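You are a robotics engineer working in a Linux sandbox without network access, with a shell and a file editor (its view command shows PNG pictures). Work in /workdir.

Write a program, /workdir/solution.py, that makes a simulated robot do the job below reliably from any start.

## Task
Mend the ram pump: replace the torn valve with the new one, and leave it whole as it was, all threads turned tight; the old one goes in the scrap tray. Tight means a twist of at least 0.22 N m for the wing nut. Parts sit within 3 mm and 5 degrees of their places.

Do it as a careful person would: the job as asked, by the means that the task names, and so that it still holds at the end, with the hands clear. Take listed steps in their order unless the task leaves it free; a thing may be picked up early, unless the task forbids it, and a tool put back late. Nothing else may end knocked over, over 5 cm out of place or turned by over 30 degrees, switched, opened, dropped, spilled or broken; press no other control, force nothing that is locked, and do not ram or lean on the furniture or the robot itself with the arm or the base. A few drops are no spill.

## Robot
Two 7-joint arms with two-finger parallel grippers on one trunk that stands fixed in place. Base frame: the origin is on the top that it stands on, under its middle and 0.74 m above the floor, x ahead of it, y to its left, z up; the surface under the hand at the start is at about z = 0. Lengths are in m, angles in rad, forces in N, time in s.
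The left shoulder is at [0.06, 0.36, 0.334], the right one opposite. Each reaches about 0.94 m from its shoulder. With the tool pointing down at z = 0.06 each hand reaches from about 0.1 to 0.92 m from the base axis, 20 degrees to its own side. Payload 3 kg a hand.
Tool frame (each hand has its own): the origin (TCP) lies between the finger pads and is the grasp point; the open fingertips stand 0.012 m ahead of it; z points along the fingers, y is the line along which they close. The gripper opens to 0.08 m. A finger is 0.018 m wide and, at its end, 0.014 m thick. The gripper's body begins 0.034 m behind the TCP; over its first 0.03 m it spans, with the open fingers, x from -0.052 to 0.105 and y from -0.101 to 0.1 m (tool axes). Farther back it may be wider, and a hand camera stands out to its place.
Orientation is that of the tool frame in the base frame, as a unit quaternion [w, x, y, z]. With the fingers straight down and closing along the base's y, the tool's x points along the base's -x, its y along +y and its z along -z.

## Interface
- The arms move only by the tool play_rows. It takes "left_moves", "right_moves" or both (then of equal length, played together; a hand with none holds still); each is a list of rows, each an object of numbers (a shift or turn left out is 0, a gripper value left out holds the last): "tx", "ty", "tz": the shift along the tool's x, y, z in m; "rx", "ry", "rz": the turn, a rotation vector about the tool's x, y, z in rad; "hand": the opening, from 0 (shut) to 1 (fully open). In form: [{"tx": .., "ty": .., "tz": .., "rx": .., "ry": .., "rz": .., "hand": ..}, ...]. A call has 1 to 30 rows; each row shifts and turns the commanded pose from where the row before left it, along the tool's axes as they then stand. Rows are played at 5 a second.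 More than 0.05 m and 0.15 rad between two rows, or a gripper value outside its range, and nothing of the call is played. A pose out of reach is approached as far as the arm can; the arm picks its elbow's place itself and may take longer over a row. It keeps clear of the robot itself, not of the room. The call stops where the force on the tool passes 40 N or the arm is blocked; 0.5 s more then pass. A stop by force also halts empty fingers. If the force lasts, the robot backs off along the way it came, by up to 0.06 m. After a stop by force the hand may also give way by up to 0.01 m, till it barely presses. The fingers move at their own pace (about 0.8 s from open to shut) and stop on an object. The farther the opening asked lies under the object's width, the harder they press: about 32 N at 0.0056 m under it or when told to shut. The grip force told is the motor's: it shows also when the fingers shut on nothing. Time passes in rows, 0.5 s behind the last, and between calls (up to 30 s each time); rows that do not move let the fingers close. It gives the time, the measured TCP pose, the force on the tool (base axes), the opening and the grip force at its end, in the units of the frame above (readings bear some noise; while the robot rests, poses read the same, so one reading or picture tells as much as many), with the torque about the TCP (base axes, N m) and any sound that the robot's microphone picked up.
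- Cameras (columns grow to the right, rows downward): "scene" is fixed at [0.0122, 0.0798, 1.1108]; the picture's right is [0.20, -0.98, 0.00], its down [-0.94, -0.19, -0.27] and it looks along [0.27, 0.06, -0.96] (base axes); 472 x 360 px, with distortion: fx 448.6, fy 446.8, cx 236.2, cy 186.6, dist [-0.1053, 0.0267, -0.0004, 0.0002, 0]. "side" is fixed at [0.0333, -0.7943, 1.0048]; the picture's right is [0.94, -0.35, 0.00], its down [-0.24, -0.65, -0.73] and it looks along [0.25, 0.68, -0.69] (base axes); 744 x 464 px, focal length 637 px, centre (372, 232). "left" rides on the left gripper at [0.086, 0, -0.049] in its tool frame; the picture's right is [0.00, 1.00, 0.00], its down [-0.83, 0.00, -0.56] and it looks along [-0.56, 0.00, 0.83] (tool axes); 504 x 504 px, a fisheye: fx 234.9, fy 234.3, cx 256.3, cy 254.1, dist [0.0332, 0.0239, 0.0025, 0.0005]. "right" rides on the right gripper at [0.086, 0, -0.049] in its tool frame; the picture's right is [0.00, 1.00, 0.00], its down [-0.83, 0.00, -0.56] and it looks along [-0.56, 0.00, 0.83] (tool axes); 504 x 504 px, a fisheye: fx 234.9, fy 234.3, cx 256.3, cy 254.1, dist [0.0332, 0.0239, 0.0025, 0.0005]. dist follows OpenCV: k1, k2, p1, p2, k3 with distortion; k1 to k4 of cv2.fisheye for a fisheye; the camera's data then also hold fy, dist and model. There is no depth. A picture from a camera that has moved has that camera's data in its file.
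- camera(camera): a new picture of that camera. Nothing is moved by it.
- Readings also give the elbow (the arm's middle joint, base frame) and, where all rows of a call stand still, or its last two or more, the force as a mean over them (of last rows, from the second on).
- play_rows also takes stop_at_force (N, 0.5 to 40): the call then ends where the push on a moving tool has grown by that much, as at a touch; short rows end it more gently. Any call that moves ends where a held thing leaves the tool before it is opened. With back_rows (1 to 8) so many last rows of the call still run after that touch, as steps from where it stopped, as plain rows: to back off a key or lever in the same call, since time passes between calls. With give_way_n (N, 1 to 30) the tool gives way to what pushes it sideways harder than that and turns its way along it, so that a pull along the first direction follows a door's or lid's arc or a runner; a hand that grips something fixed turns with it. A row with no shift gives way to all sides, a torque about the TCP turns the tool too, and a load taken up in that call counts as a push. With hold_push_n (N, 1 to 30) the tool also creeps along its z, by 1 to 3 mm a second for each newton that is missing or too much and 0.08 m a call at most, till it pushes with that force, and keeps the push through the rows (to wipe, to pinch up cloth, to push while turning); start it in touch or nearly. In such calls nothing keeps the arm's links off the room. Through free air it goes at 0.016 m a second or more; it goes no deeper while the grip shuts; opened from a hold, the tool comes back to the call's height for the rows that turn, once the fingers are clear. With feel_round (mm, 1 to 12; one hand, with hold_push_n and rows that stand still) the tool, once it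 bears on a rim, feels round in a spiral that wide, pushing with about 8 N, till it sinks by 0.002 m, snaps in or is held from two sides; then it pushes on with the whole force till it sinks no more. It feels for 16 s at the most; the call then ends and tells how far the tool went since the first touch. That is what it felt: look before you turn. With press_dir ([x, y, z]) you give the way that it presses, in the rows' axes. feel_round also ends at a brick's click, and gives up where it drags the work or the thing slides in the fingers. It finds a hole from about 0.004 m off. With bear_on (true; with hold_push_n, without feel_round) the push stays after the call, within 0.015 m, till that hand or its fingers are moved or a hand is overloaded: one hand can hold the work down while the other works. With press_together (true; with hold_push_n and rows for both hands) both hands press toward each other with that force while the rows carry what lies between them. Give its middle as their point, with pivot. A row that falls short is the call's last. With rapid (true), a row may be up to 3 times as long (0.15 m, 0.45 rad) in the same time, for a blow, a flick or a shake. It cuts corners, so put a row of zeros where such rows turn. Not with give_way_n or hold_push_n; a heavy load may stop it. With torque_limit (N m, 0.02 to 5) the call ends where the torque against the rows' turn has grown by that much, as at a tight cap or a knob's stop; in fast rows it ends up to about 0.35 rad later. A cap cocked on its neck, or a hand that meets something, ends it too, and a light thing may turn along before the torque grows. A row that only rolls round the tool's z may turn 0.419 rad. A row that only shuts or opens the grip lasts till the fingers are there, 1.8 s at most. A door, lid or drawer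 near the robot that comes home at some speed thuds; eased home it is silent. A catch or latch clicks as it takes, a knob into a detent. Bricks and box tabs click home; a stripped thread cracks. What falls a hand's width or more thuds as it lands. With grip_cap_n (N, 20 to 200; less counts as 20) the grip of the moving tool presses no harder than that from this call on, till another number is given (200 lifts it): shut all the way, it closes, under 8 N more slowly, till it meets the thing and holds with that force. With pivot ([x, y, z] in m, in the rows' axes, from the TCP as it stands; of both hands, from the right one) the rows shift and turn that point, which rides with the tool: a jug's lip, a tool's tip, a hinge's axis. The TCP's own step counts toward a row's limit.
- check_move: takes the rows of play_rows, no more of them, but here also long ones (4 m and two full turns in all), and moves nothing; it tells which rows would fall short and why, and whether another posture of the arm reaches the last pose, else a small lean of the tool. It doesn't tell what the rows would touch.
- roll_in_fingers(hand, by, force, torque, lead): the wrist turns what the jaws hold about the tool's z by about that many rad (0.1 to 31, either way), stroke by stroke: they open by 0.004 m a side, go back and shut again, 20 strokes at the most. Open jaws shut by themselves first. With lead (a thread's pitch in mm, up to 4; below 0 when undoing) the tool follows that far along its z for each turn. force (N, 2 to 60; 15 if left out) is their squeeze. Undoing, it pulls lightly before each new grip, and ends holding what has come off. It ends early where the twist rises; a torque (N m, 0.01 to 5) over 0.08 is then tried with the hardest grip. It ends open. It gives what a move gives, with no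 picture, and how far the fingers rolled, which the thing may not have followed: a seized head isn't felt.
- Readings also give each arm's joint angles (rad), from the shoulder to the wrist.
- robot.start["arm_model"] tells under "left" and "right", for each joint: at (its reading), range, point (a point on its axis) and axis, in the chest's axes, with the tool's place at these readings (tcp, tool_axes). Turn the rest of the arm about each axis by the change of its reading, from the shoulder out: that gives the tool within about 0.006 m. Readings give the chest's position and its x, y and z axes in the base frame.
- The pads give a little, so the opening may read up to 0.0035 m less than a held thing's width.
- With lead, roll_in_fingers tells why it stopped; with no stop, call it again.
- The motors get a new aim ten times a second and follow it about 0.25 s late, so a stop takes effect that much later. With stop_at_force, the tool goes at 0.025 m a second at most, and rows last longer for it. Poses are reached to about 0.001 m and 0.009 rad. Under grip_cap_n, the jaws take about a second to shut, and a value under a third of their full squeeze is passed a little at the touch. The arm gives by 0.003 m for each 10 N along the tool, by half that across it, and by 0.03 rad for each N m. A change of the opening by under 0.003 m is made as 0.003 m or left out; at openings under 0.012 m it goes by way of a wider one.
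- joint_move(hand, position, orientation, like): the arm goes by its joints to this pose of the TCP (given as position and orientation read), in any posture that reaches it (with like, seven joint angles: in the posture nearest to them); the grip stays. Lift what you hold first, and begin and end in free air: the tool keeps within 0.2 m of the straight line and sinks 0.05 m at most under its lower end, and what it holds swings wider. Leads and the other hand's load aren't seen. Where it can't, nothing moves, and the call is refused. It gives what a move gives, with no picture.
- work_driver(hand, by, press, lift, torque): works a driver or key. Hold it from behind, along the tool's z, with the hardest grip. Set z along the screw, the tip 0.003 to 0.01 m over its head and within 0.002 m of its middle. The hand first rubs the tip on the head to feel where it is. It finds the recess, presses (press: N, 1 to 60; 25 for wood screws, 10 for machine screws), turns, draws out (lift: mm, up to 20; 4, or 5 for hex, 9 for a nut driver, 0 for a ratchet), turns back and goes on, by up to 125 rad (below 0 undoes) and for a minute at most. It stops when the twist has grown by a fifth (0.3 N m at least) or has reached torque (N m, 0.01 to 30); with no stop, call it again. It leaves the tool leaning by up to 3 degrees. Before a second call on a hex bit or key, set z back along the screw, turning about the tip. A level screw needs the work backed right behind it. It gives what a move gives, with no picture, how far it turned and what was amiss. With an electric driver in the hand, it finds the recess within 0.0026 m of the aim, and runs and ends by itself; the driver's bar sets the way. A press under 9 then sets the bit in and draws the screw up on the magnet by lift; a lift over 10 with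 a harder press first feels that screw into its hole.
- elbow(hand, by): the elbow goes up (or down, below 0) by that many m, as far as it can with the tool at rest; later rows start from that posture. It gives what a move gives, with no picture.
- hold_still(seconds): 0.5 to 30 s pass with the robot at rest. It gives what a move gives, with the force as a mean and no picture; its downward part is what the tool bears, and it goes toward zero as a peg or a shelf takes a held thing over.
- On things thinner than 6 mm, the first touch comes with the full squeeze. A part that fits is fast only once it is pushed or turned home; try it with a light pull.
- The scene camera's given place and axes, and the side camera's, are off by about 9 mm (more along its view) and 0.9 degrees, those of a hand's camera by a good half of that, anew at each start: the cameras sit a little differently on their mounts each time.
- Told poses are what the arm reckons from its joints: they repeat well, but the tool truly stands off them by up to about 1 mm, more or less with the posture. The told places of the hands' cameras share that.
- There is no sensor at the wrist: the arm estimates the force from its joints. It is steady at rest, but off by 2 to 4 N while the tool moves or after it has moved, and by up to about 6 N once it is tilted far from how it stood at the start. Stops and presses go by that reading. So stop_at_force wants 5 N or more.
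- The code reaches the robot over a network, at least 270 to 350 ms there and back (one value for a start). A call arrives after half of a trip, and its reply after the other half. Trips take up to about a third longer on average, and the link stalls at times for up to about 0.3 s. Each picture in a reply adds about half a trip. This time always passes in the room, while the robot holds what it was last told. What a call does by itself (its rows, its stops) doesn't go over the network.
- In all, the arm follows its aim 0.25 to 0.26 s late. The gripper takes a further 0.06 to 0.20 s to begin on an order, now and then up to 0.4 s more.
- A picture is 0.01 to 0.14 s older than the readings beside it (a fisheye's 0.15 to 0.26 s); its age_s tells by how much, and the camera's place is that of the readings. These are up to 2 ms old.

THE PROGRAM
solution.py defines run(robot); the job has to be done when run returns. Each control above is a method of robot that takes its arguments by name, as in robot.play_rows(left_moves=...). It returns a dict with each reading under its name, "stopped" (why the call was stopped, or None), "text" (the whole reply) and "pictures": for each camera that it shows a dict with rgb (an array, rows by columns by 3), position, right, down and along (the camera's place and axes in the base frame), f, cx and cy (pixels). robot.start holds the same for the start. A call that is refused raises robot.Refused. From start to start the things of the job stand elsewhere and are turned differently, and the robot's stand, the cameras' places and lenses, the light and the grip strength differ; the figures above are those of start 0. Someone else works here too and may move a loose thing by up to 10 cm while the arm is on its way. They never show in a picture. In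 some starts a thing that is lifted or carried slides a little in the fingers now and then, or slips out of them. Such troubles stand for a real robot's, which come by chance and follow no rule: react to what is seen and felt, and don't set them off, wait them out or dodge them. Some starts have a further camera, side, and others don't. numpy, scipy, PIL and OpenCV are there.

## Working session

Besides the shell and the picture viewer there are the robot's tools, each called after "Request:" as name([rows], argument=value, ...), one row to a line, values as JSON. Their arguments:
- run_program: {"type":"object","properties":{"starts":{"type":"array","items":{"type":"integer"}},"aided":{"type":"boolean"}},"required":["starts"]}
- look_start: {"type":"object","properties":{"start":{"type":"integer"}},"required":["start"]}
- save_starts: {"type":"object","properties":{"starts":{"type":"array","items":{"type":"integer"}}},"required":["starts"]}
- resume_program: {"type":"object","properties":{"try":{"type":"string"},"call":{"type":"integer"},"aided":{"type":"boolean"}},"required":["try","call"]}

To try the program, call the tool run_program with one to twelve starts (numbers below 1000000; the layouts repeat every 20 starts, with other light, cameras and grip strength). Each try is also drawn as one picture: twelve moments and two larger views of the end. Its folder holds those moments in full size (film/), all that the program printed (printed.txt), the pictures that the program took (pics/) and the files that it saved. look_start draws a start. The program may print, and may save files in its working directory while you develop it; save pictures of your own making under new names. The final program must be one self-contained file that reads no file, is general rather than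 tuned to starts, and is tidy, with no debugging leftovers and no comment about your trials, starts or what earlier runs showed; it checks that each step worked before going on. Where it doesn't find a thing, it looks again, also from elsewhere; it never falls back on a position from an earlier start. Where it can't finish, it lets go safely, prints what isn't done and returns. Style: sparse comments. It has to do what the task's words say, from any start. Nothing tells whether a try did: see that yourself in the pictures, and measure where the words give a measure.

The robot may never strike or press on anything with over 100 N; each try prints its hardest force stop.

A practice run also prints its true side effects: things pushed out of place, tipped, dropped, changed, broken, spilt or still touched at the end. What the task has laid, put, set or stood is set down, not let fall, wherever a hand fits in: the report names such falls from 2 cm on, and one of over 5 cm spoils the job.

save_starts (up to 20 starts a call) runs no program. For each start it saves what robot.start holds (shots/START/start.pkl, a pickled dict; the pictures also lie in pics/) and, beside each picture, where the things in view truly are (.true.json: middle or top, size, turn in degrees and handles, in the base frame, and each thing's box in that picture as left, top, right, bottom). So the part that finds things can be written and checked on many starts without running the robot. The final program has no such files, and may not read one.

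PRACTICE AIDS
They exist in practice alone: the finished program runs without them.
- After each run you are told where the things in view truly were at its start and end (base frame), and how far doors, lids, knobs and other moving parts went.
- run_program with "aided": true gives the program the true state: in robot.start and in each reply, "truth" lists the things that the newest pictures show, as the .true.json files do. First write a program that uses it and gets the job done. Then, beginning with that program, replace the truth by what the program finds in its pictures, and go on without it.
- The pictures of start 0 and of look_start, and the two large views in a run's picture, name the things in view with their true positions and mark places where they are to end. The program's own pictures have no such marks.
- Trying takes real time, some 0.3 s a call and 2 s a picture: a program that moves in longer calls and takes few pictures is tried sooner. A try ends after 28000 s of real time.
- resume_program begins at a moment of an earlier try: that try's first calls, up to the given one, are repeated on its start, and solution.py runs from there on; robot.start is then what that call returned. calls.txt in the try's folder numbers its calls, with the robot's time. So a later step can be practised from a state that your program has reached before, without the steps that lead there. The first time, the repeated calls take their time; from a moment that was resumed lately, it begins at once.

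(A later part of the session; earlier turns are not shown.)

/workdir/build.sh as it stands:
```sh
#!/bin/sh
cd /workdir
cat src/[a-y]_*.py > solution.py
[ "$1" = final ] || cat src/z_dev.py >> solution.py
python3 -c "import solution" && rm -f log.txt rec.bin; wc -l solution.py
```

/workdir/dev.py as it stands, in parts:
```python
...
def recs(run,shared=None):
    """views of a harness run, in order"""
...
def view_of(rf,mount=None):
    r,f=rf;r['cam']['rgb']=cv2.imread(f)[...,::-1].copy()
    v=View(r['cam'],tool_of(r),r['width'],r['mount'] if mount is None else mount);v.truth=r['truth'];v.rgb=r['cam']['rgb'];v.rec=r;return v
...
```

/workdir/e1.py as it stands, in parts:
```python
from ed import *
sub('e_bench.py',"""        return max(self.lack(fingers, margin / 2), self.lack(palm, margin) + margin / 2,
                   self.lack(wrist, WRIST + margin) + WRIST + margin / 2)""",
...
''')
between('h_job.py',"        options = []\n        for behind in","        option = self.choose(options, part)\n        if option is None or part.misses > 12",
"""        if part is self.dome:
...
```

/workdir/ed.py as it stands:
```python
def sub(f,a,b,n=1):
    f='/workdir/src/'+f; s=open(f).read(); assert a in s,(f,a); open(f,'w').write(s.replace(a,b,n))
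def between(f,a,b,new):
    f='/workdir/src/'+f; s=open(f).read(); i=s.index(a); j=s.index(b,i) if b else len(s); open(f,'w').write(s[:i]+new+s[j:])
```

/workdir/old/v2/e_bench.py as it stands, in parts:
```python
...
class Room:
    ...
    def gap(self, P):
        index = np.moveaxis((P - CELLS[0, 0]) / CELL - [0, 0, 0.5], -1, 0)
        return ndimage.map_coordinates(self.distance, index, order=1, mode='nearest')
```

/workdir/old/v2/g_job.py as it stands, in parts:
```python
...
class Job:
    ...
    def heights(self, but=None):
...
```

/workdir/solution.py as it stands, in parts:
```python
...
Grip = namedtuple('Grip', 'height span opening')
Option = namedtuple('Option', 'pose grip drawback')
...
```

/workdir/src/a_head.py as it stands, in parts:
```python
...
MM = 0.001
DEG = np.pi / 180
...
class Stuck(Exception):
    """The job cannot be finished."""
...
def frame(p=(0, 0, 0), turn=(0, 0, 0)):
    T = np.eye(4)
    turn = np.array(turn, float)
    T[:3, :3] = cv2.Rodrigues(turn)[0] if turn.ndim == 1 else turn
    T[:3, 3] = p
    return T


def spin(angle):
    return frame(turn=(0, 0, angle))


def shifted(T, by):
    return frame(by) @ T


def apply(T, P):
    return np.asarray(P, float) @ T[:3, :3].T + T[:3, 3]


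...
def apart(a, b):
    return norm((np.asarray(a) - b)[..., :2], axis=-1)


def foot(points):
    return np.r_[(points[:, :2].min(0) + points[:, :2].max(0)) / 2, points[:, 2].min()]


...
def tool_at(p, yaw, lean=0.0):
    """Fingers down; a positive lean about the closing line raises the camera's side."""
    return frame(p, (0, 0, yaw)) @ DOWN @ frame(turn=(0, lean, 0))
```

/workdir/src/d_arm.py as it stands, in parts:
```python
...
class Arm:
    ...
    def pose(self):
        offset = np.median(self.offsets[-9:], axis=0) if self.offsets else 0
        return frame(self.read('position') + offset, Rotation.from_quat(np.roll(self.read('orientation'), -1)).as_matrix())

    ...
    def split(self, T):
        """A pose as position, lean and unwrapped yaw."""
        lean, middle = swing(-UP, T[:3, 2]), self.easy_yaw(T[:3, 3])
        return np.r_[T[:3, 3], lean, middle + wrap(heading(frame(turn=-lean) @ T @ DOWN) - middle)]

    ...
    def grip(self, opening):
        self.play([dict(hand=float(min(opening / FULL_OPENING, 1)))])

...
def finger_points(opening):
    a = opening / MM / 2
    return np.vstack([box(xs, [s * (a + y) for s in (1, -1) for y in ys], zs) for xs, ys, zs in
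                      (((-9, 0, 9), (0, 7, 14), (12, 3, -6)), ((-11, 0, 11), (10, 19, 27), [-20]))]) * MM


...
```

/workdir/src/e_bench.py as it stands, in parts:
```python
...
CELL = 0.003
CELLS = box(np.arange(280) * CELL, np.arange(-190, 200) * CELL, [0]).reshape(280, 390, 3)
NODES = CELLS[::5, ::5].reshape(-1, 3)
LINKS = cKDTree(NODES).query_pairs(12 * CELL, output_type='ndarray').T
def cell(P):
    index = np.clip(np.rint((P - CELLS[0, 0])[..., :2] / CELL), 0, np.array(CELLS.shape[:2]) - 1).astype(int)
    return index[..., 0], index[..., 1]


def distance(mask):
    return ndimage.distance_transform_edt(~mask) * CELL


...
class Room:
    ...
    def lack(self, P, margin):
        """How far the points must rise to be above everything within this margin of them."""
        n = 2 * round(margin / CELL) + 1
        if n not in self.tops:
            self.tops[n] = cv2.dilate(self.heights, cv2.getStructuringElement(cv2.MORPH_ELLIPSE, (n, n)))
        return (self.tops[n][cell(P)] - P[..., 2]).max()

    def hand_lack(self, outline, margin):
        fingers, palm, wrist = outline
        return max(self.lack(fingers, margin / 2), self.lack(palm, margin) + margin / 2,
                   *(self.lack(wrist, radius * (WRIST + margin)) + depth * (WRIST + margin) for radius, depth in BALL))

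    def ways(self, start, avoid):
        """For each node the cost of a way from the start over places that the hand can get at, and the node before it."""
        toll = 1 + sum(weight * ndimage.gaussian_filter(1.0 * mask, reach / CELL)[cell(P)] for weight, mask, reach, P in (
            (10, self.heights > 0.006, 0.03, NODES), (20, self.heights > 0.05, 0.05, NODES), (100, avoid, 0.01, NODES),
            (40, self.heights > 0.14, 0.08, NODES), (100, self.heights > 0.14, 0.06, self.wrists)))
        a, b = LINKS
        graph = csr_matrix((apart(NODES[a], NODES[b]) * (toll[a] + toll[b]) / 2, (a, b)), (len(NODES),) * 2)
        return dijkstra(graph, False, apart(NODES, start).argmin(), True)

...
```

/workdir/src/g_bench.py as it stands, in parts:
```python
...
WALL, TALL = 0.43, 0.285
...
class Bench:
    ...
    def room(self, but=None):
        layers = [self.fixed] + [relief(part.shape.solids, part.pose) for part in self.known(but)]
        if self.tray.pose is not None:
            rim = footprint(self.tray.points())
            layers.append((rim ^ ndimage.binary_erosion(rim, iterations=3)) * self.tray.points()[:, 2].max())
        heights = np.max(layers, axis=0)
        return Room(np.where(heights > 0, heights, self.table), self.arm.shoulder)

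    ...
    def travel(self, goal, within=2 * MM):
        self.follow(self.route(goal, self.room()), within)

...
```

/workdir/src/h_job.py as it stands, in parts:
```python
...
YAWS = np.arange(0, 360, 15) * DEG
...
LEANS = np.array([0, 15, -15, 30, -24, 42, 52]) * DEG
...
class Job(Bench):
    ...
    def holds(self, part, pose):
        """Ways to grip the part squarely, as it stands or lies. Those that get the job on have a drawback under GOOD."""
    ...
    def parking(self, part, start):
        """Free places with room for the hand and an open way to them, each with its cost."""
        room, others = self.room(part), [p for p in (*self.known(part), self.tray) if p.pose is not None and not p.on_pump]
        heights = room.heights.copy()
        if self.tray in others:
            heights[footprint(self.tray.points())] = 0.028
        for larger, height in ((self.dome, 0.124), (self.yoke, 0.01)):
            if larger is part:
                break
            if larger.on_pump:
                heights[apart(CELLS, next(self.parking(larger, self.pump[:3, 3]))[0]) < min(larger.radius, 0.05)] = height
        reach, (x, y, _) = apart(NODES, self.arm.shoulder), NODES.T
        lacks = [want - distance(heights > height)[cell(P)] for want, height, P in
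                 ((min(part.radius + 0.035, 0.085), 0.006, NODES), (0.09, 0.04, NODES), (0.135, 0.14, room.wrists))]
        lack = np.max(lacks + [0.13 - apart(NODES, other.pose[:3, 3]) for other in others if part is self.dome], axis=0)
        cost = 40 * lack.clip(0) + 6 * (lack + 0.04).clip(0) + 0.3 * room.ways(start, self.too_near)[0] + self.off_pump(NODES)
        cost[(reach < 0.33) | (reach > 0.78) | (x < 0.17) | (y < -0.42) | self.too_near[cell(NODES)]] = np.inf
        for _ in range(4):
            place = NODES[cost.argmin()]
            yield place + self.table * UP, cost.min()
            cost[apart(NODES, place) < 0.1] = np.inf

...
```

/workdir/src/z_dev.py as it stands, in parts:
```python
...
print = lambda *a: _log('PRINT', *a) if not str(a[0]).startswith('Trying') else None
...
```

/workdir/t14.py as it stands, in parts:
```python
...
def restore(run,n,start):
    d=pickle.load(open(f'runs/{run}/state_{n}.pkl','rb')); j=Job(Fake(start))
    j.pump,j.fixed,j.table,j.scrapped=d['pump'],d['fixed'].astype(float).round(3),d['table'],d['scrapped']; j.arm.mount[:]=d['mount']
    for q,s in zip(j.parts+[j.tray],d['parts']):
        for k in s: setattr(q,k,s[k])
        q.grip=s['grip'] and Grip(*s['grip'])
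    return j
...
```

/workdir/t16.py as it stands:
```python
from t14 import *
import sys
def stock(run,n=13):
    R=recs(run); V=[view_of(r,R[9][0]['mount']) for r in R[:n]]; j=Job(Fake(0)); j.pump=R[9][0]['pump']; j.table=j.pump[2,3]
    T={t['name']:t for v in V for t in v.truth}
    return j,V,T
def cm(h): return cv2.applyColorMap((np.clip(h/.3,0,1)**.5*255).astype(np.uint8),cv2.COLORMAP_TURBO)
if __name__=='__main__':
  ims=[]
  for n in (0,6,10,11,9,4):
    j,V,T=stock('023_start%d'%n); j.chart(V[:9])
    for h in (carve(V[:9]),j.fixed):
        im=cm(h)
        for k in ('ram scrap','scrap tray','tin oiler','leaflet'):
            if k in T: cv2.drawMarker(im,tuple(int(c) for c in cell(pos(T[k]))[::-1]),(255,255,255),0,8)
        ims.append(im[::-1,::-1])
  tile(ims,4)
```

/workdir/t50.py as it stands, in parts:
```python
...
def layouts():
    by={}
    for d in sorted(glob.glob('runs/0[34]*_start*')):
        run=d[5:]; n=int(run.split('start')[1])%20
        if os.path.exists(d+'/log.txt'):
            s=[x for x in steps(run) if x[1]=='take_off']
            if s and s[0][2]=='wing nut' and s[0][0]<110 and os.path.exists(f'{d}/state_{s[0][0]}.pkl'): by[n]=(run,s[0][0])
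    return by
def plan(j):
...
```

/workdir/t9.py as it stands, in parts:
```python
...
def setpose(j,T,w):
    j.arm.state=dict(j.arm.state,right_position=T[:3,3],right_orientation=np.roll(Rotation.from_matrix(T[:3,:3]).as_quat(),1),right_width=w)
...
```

View /workdir/m0.png

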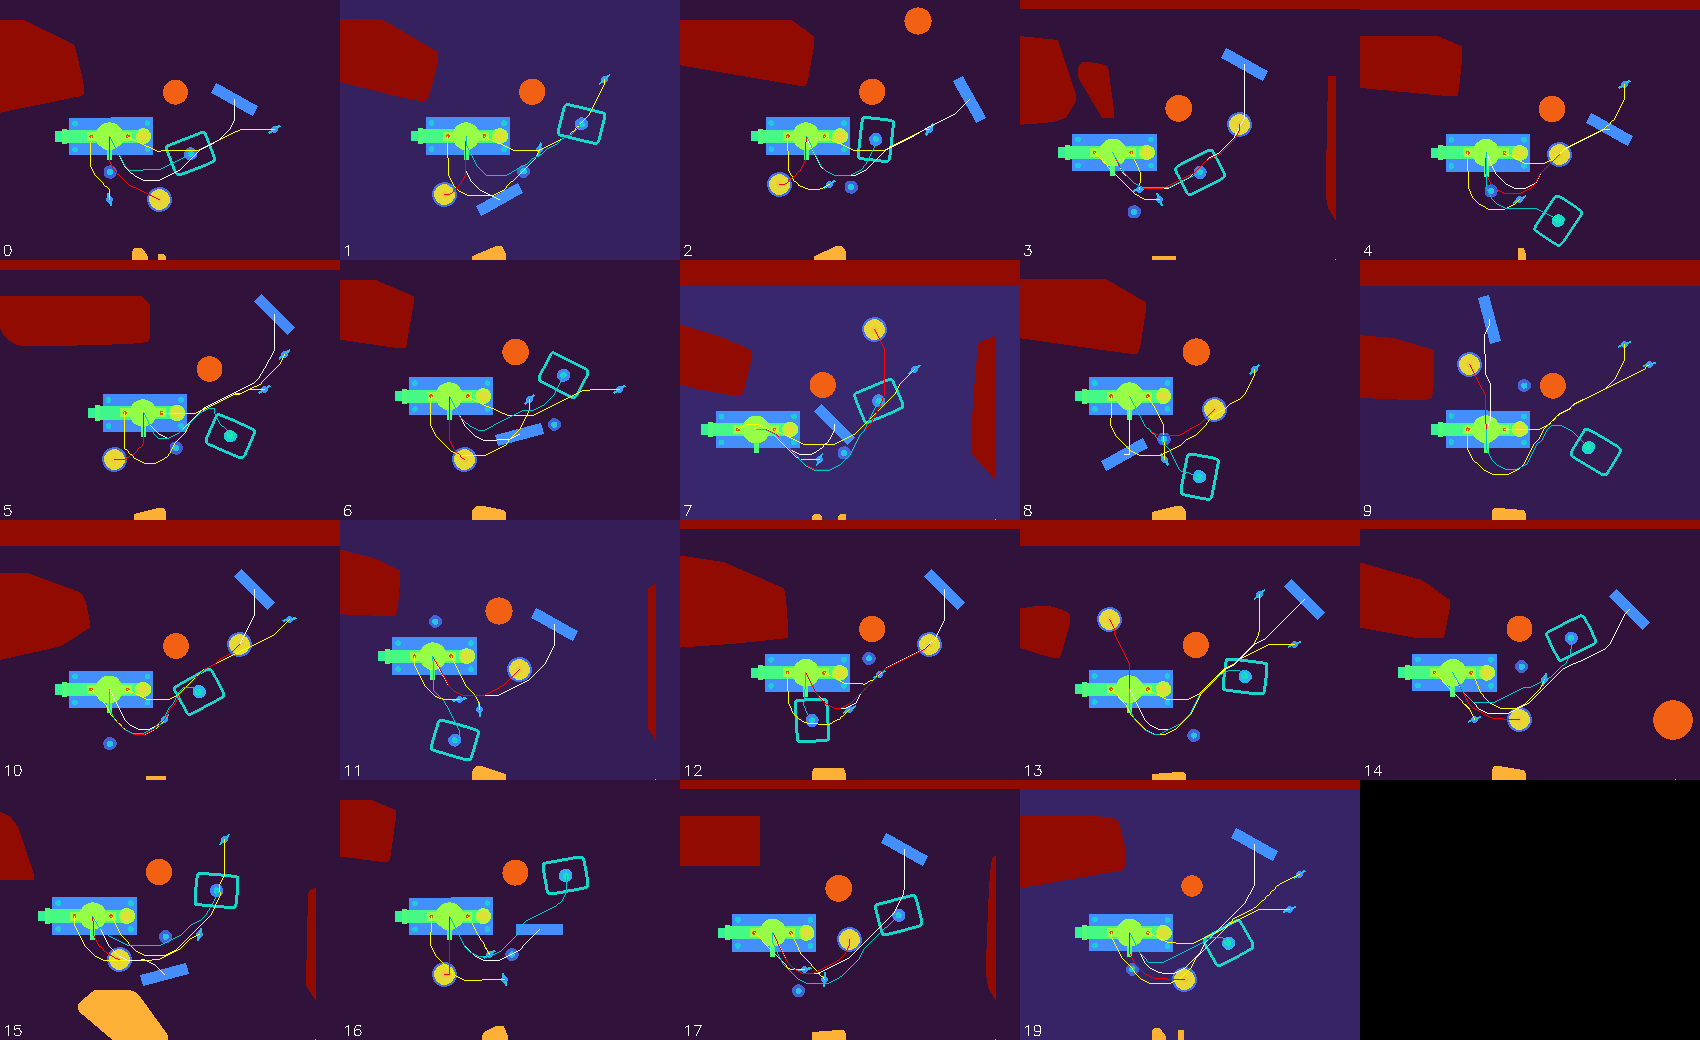

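```bash
cd /workdir && python - <<'EOF'
from ed import *
between('e_bench.py',"        toll = 1 + sum(weight","        a, b = LINKS",'''        low, middling, tall = (distance(self.heights > height) for height in (0.006, 0.05, 0.14))
        toll = 1 + sum(weight * (1 - gap[cell(P)] / reach).clip(0) ** 2 for weight, gap, reach, P in (
            (8, low, 0.08, NODES), (8, middling, 0.13, NODES), (10, tall, 0.17, NODES), (300, tall, 0.055, NODES),
            (40, tall, 0.15, self.wrists), (100, distance(avoid), 0.015, NODES)))
''')
sub('e_bench.py',"        a, b = LINKS\n        graph = csr_matrix((apart(NODES[a], NODES[b]) * (toll[a] + toll[b]) / 2, (a, b)), (len(NODES),) * 2)",
"        a, b = LINKS\n        graph = csr_matrix((apart(NODES[a], NODES[b]) * (toll[a] + toll[b]) / 2, (a, b)), (len(NODES),) * 2)")
EOF
time python t50.py
```

```text
[0, 1, 2, 3, 4, 5, 6, 7, 8, 9, 10, 11, 12, 13, 14, 15, 16, 17, 19]
0 38/22 47/22 75/22 30/19 41/18 | 1 46/22 32/22 46/22 23/19 51/18 | 2 44/22 47/22 100/22 23/19 43/18 | 3 39/22 31/26 83/26 54/19 38/18 | 4 47/22 59/22 95/22 46/30 52/18 | 5 40/22 56/22 70/22 27/19 43/18 | 6 61/22 32/22 109/22 25/19 62/18 | 7 59/26 32/22 90/24 78/21 59/18 | 8 40/22 55/22 67/22 46/19 43/18 | 9 96/22 65/22 76/22 28/19 57/19 | 10 45/22 69/22 90/22 65/19 57/18 | 11 65/22 72/22 68/22 35/19 38/18 | 12 46/26 75/22 83/22 54/30 26/18 | 13 41/22 65/22 87/22 41/19 64/18 | 14 63/26 99/22 87/26 29/19 61/18 | 15 44/22 48/22 35/22 21/19 62/18 | 16 46/22 35/22 37/22 72/19 74/18 | 17 36/22 36/22 77/22 34/19 69/18 | 19 83/22 55/22 89/22 29/19 46/18 | 
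real	1m15.543s
user	1m15.183s
sys	0m0.360s
```

View /workdir/m0.png

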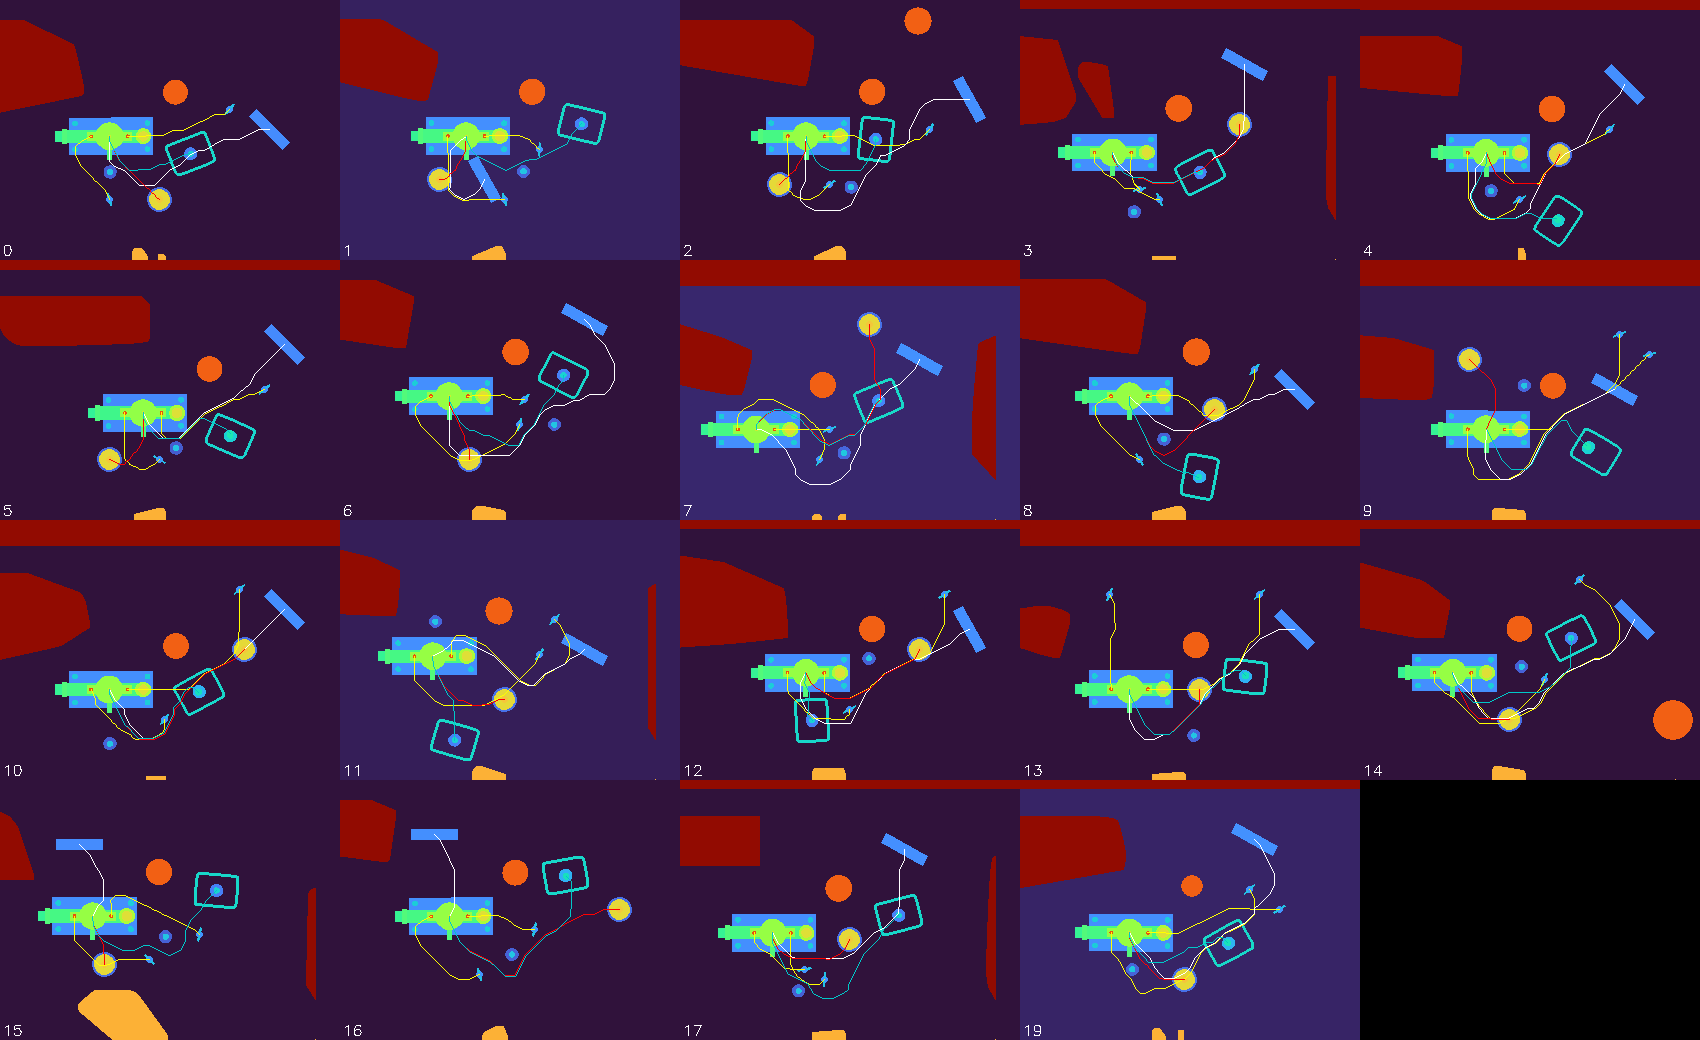

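```bash
cd /workdir && python - <<'EOF'
from ed import *
between('e_bench.py',"        low, middling, tall = (distance","        a, b = LINKS",'''        low, middling, tall = (self.heights > height for height in (0.006, 0.05, 0.14))
        toll = 1 + 200 * (1 - distance(tall)[cell(NODES)] / 0.075).clip(0) ** 2
        for weight, mask, reach, P in ((20, low, 0.03, NODES), (20, middling, 0.05, NODES), (30, tall, 0.08, NODES),
                                       (100, tall, 0.06, self.wrists), (100, avoid, 0.01, NODES)):
            toll += weight * ndimage.gaussian_filter(1.0 * mask, reach / CELL)[cell(P)]
''')
sub('h_job.py',"""        lacks = [want - distance(heights > height)[cell(P)] for want, height, P in
                 ((min(part.radius + 0.035, 0.085), 0.006, NODES), (0.09, 0.04, NODES), (0.135, 0.14, room.wrists))]
""","""        lacks = [want - distance(heights > height)[cell(P)] for want, height, P in
                 ((min(part.radius + 0.035, 0.09), 0.006, NODES), (0.09, 0.04, NODES), (0.135, 0.14, room.wrists))]
""")
sub('h_job.py',"cost = 40 * lack.clip(0) + 6 * (lack + 0.04).clip(0) + 0.3 * room.ways","cost = 80 * lack.clip(0) + 6 * (lack + 0.04).clip(0) + 0.25 * room.ways")
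EOF
time python t50.py
```

```text
[0, 1, 2, 3, 4, 5, 6, 7, 8, 9, 10, 11, 12, 13, 14, 15, 16, 17, 19]
0 42/22 59/22 56/22 32/19 45/18 | 1 58/22 57/22 34/22 27/19 58/18 | 2 37/22 46/22 89/22 24/19 45/18 | 3 38/22 30/26 86/26 56/19 42/18 | 4 43/22 74/22 68/22 43/19 47/18 | 5 76/22 70/22 77/22 25/19 52/19 | 6 62/22 32/22 97/22 27/19 60/18 | 7 60/26 32/22 77/24 64/21 57/18 | 8 84/22 56/22 32/22 41/19 43/18 | 9 85/22 58/22 43/22 26/19 59/19 | 10 43/22 68/22 91/22 63/19 56/18 | 11 37/22 81/22 57/22 42/19 40/18 | 12 45/26 73/22 82/22 54/19 26/18 | 13 107/26 32/22 84/22 34/19 62/18 | 14 104/26 80/22 54/26 24/19 59/18 | 15 61/22 52/22 55/22 26/19 64/18 | 16 68/22 42/22 36/22 25/19 65/18 | 17 35/22 78/22 86/22 40/19 62/18 | 19 88/22 65/22 87/22 34/19 50/18 | 
real	1m33.561s
user	1m32.662s
sys	0m0.288s
```

View /workdir/m0.png

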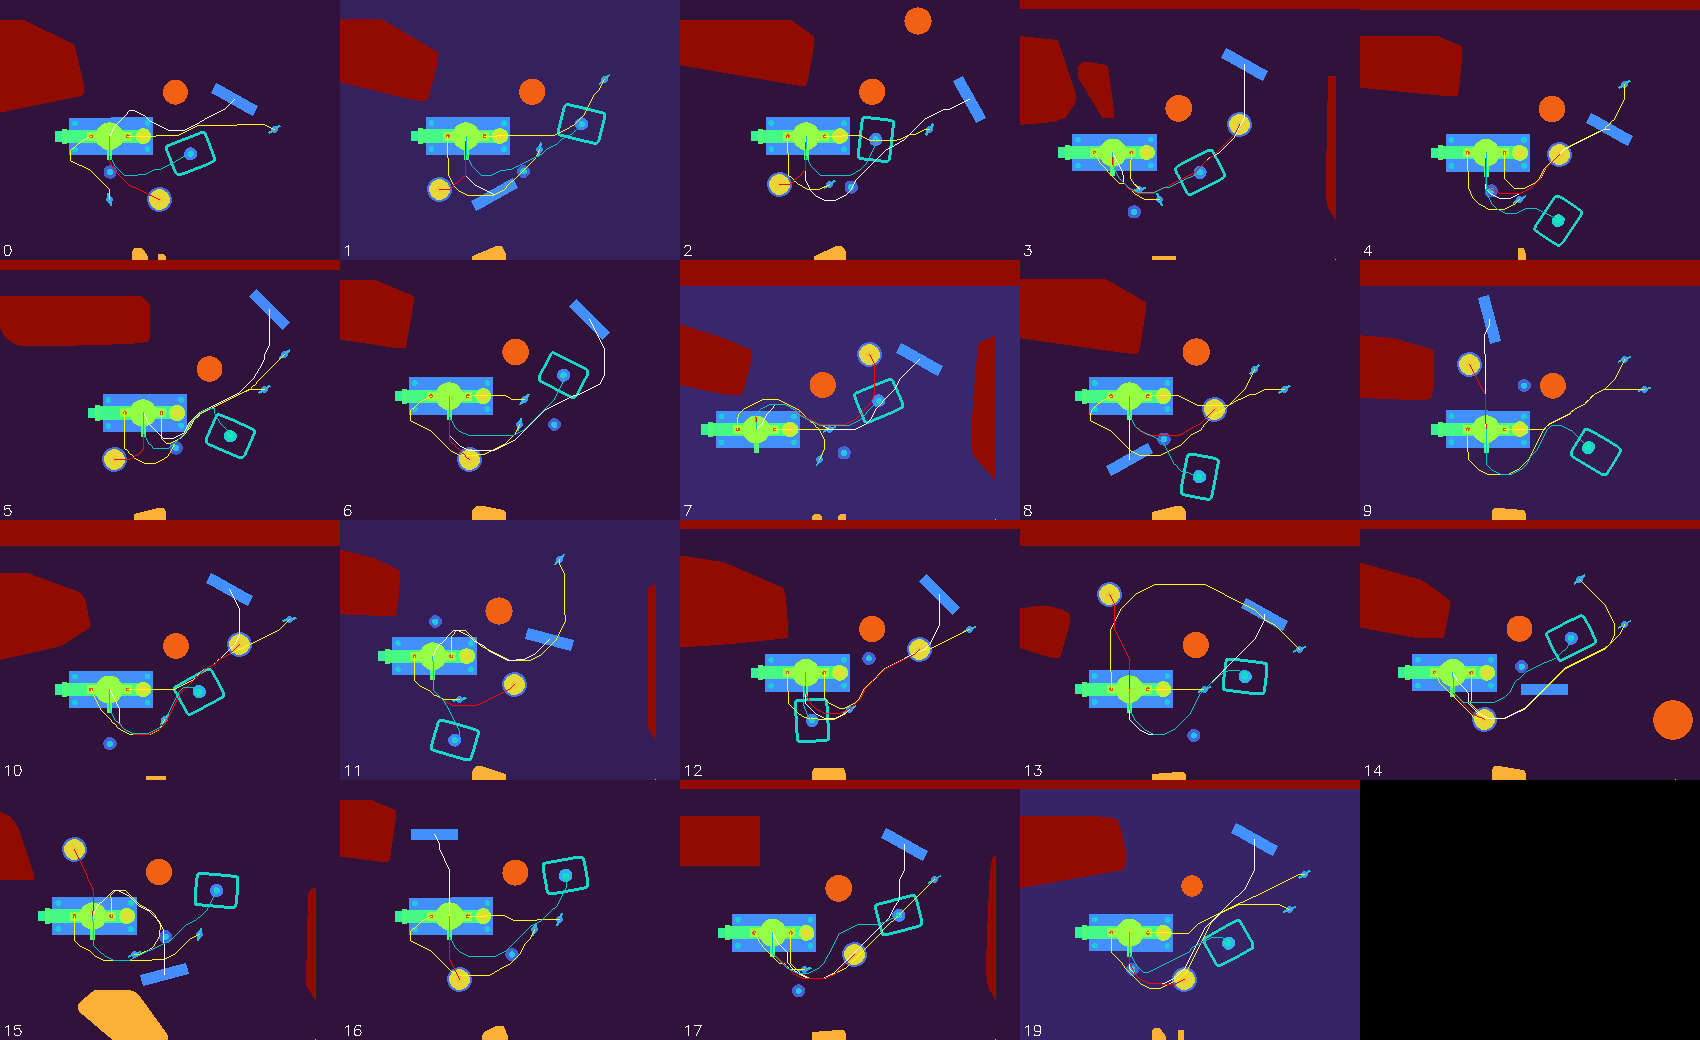

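```bash
cd /workdir && python - <<'EOF'
from ed import *
sub('e_bench.py',"((20, low, 0.03, NODES), (20, middling, 0.05, NODES), (30, tall, 0.08, NODES),","((15, low, 0.03, NODES), (20, middling, 0.05, NODES), (80, tall, 0.08, NODES),")
EOF
cat > t51.py <<'EOF'
from t50 import *
by=layouts()
for n in sorted(by):
    j=restore(*by[n],n); ways,info=plan(j); o=j.pump[:3,3]+[.13,-.2,0]
    print(n,*['%s/%d%s'%(i,apart(w,o).min()*100,'F'*bool((w[apart(w,j.pump[:3,3])<.13][:,0]>j.pump[0,3]+.04).any())) for i,w in zip(info,ways)])
EOF
python t51.py
```

```text
0 34/22/28 58/22/13 76/22/17 32/19/23 45/18/18
1 63/22/17 60/22/14 34/22/23 27/19/23 58/18/17
2 41/22/28 46/22/13 88/22/16 24/19/23 44/18/13
3 38/22/27 30/26/19 85/26/17 57/19/17 42/18/19
4 44/22/28 75/22/12 69/22/12 41/19/13 46/18/23
5 77/22/10 68/22/10 76/22/10 25/19/23 50/19/13
6 73/22/14 62/22/13 47/22/23 26/19/23 58/18/15
7 58/26/11F 32/22/14 79/24/10F 71/21/10F 60/18/10F
8 88/22/18 56/22/13 32/22/23 41/19/17 43/18/23
9 88/22/9 59/22/9 43/22/20F 25/19/20F 59/19/11
10 42/22/22 69/22/10 86/22/11 63/19/11 55/18/12
11 37/22/28 66/22/10F 58/22/11F 41/19/23 40/18/23
12 48/26/24 74/22/12 90/22/12 54/19/12 26/18/23
13 53/22/13 63/22/10 80/22/11 27/19/20F 62/18/11
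14 91/26/17 94/22/18 49/26/19 24/19/23 57/18/13
15 61/22/21 77/22/11F 38/22/23 26/19/20F 65/18/17
16 70/22/17 40/22/14 36/22/20F 25/19/23 66/18/15
17 35/22/26 78/22/18 82/22/17 40/19/20 61/18/13
19 84/22/14 65/22/11 79/22/14 32/19/23 48/18/15
```

```bash
cd /workdir && python - <<'EOF'
from ed import *
between('h_job.py',"    def drag(self, part):","        arm.grip(0)\n        self.travel(shifted(option.pose, 0.035",
'''    def drags(self, part, out):
        """Ways to set the shut fingers on the part and draw it in this direction."""
        points = part.points()
        middle = foot(points)
        if part is self.dome:
            spots = middle + np.outer((0.6, 0.3, 0), out) * min(((points - middle) @ out).min(), 0)
        else:
            spots = middle + part.slides @ part.pose[:3, :3].T
        for spot in spots:
            spot[2] = points[apart(points, spot) < apart(points, spot).min() + 0.008, 2].max()
            ahead = (spot - middle) @ out
            drawback = 15 * ahead if part is self.dome else 5 * abs(ahead - 0.02)
            for yaw, lean, roll in itertools.product(YAWS, LEANS, (0, -20 * DEG, 20 * DEG)):
                T = tool_at(spot, yaw, lean) @ frame(turn=(roll, 0, 0))
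                tips = apply(T, finger_points(0))
                T = shifted(T, spot - foot(tips[tips[:, 2] < tips[:, 2].min() + 0.1 * MM]))
                for length in (0.07, 0.03):
                    yield Option(T, Grip(0, 0, 0), drawback + abs(roll) - 30 * length, length * out)

    def drag(self, part):
        """Draws a part toward the open with the fingertips."""
        arm, room, points = self.arm, self.room(part), part.points()
        part.mishaps += 1
        middle = foot(points)
        costs = room.ways(next(self.parking(part, middle))[0], self.too_near)[0]
        outs = sorted((spin(yaw)[:3, 0] for yaw in YAWS[::2]), key=lambda out: costs[apart(NODES, middle + 0.07 * out).argmin()])
        ground = room.heights[cell(points)].mean()
        outs = [out for out in outs if room.heights[cell(points + 0.03 * out)].mean() < ground + MM][:5] or outs[:1]
        # The map errs on the safe side, so in a tight corner the hand may feel its way a little past it.
        options = (self.choose(self.drags(part, out), part, 30, slack=slack) for slack in (0.5 * MM, 0.025) for out in outs)
        option = next(filter(None, options), None)
        if option is None or part.misses > 12:
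            raise Stuck(f'the hand cannot get at the {part.name}')
''')
EOF
cat > t48.py <<'EOF'
from t42 import *
j=restore('040_start154',553,14); part=j.yoke; R=recs('040_start154'); v=view_of([r for r in R if r[0]['n']<=553][-1]); setpose(j,v.tool,v.width)
ch=j.choose
class E(Exception): pass
def choose(opts,part,n,slack):
    o=ch(opts,part,n,slack=slack)
    if o: print(part.pose[:2,3]*1e3,slack,(j.arm.split(o.pose)*np.r_[1e3,1e3,1e3,[1/DEG]*4],o.stroke*1e3),'%.1fs'%(time.time()-t0)); raise E(o)
j.choose=choose
for k in range(8):
    t0=time.time()
    if ch(list(j.holds(part,part.pose)),part): print('hold',part.pose[:2,3]*1e3); break
    try: j.drag(part)
    except E as e: part.pose=shifted(part.pose,e.args[0].stroke*.9); part.mishaps=0
EOF
python t48.py 2>&1 | tail -9
```

```text
Traceback (most recent call last):
  File "/workdir/t48.py", line 12, in <module>
    try: j.drag(part)
         ~~~~~~^^^^^^
  File "main", line 1185, in drag
dev.Stuck: the hand cannot get at the yoke
```

```bash
cd /workdir && sed -i 's/^ch=j.choose/if "s" in sys.argv[1]:\n    m=(j.fixed==j.fixed.max())\&(CELLS[...,0]<.7); j.fixed=np.where(m,np.minimum(TALL,.05+3*(CELLS[...,0]-CELLS[m][:,0].min())),j.fixed)\nif "d" in sys.argv[1]: j.dome.pose=frame((.2,.1,0)); j.dome.state=PARKED\nch=j.choose/' t48.py; (python t48.py s 2>&1 | grep -v "^ " | tail -9 > /tmp/a &  python t48.py d 2>&1 | grep -v "^ " | tail -9 > /tmp/b; wait); cat /tmp/a; echo; cat /tmp/b
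```

```text
Traceback (most recent call last):
dev.Stuck: the hand cannot get at the yoke

Traceback (most recent call last):
dev.Stuck: the hand cannot get at the yoke
```

```bash
cd /workdir && cat > t52.py <<'EOF'
from t42 import *
j=restore('040_start154',553,14); part=j.yoke; R=recs('040_start154'); v=view_of([r for r in R if r[0]['n']<=553][-1]); setpose(j,v.tool,v.width)
if "s" in sys.argv[1]:
    m=(j.fixed==j.fixed.max())&(CELLS[...,0]<.7); j.fixed=np.where(m,np.minimum(TALL,.05+3*(CELLS[...,0]-CELLS[m][:,0].min())),j.fixed)
room=j.room(part); points=part.points(); middle=foot(points); costs=room.ways(next(j.parking(part,middle))[0],j.too_near)[0]
for yaw in YAWS[::2]:
    out=spin(yaw)[:3,0]; g=room.heights[cell(points+.03*out)].mean()-room.heights[cell(points)].mean(); res=[]
    if g<.002:
      for o in j.drags(part,out):
        if norm(o.stroke)<.04:
            outline=[P+np.array([0,.5,1])[:,None,None]*o.stroke for P in j.arm.outline(o.pose,0)]
            res.append((round(room.hand_lack(outline,.003)*1e3),np.round(j.arm.split(o.pose)*np.r_[1e3,1e3,1e3,[1/DEG]*4]).astype(int).tolist()))
    print(round(yaw/DEG),round(costs[apart(NODES,middle+.07*out).argmin()],1),round(g*1e3,1),sorted(res)[:2])
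EOF
(python t52.py s > /tmp/a & python t52.py n > /tmp/b; wait); cat /tmp/a /tmp/b
```

```text
0 6.8 10.8 []
30 10.0 10.2 []
60 9.9 0.0 [(29, [394, 103, 22, 0, 0, 0, 180]), (43, [394, 138, 26, 20, 0, 0, 180])]
90 7.6 0.0 [(53, [389, 138, 28, 20, 14, 0, 177]), (66, [392, 113, 28, 23, 9, 0, 162])]
120 9.3 4.7 []
150 15.2 14.3 []
180 13.6 22.2 []
210 8.7 12.2 []
240 4.2 4.9 []
270 2.8 0.0 [(32, [396, 138, 26, 19, -5, 0, 165]), (42, [396, 112, 26, 19, -5, 0, 165])]
300 3.4 0.0 [(33, [384, 105, 28, 9, 23, 0, -72]), (41, [394, 103, 22, 0, 0, 0, 150])]
330 3.8 5.3 []
0 7.1 40.3 []
30 12.1 38.9 []
60 17.2 0.0 [(94, [402, 107, 28, 35, -4, 0, -65]), (107, [384, 104, 28, -2, 25, 0, 57])]
90 10.6 0.0 [(73, [385, 100, 28, 22, 28, 0, -70]), (116, [384, 104, 28, -2, 25, 0, 57])]
120 11.2 4.7 []
150 16.1 14.3 []
180 13.9 22.2 []
210 8.8 12.2 []
240 4.2 4.9 []
270 2.9 0.0 [(42, [396, 112, 26, 19, -5, 0, 165]), (49, [384, 105, 28, 9, 23, 0, -72])]
300 3.5 0.0 [(33, [384, 105, 28, 9, 23, 0, -72]), (73, [385, 126, 28, 22, 28, 0, -70])]
330 4.0 20.9 []
```

```bash
cd /workdir && echo '{"troubles":20,"last":120}' > cfg.json; ./build.sh
```

```text
1674 solution.py
```

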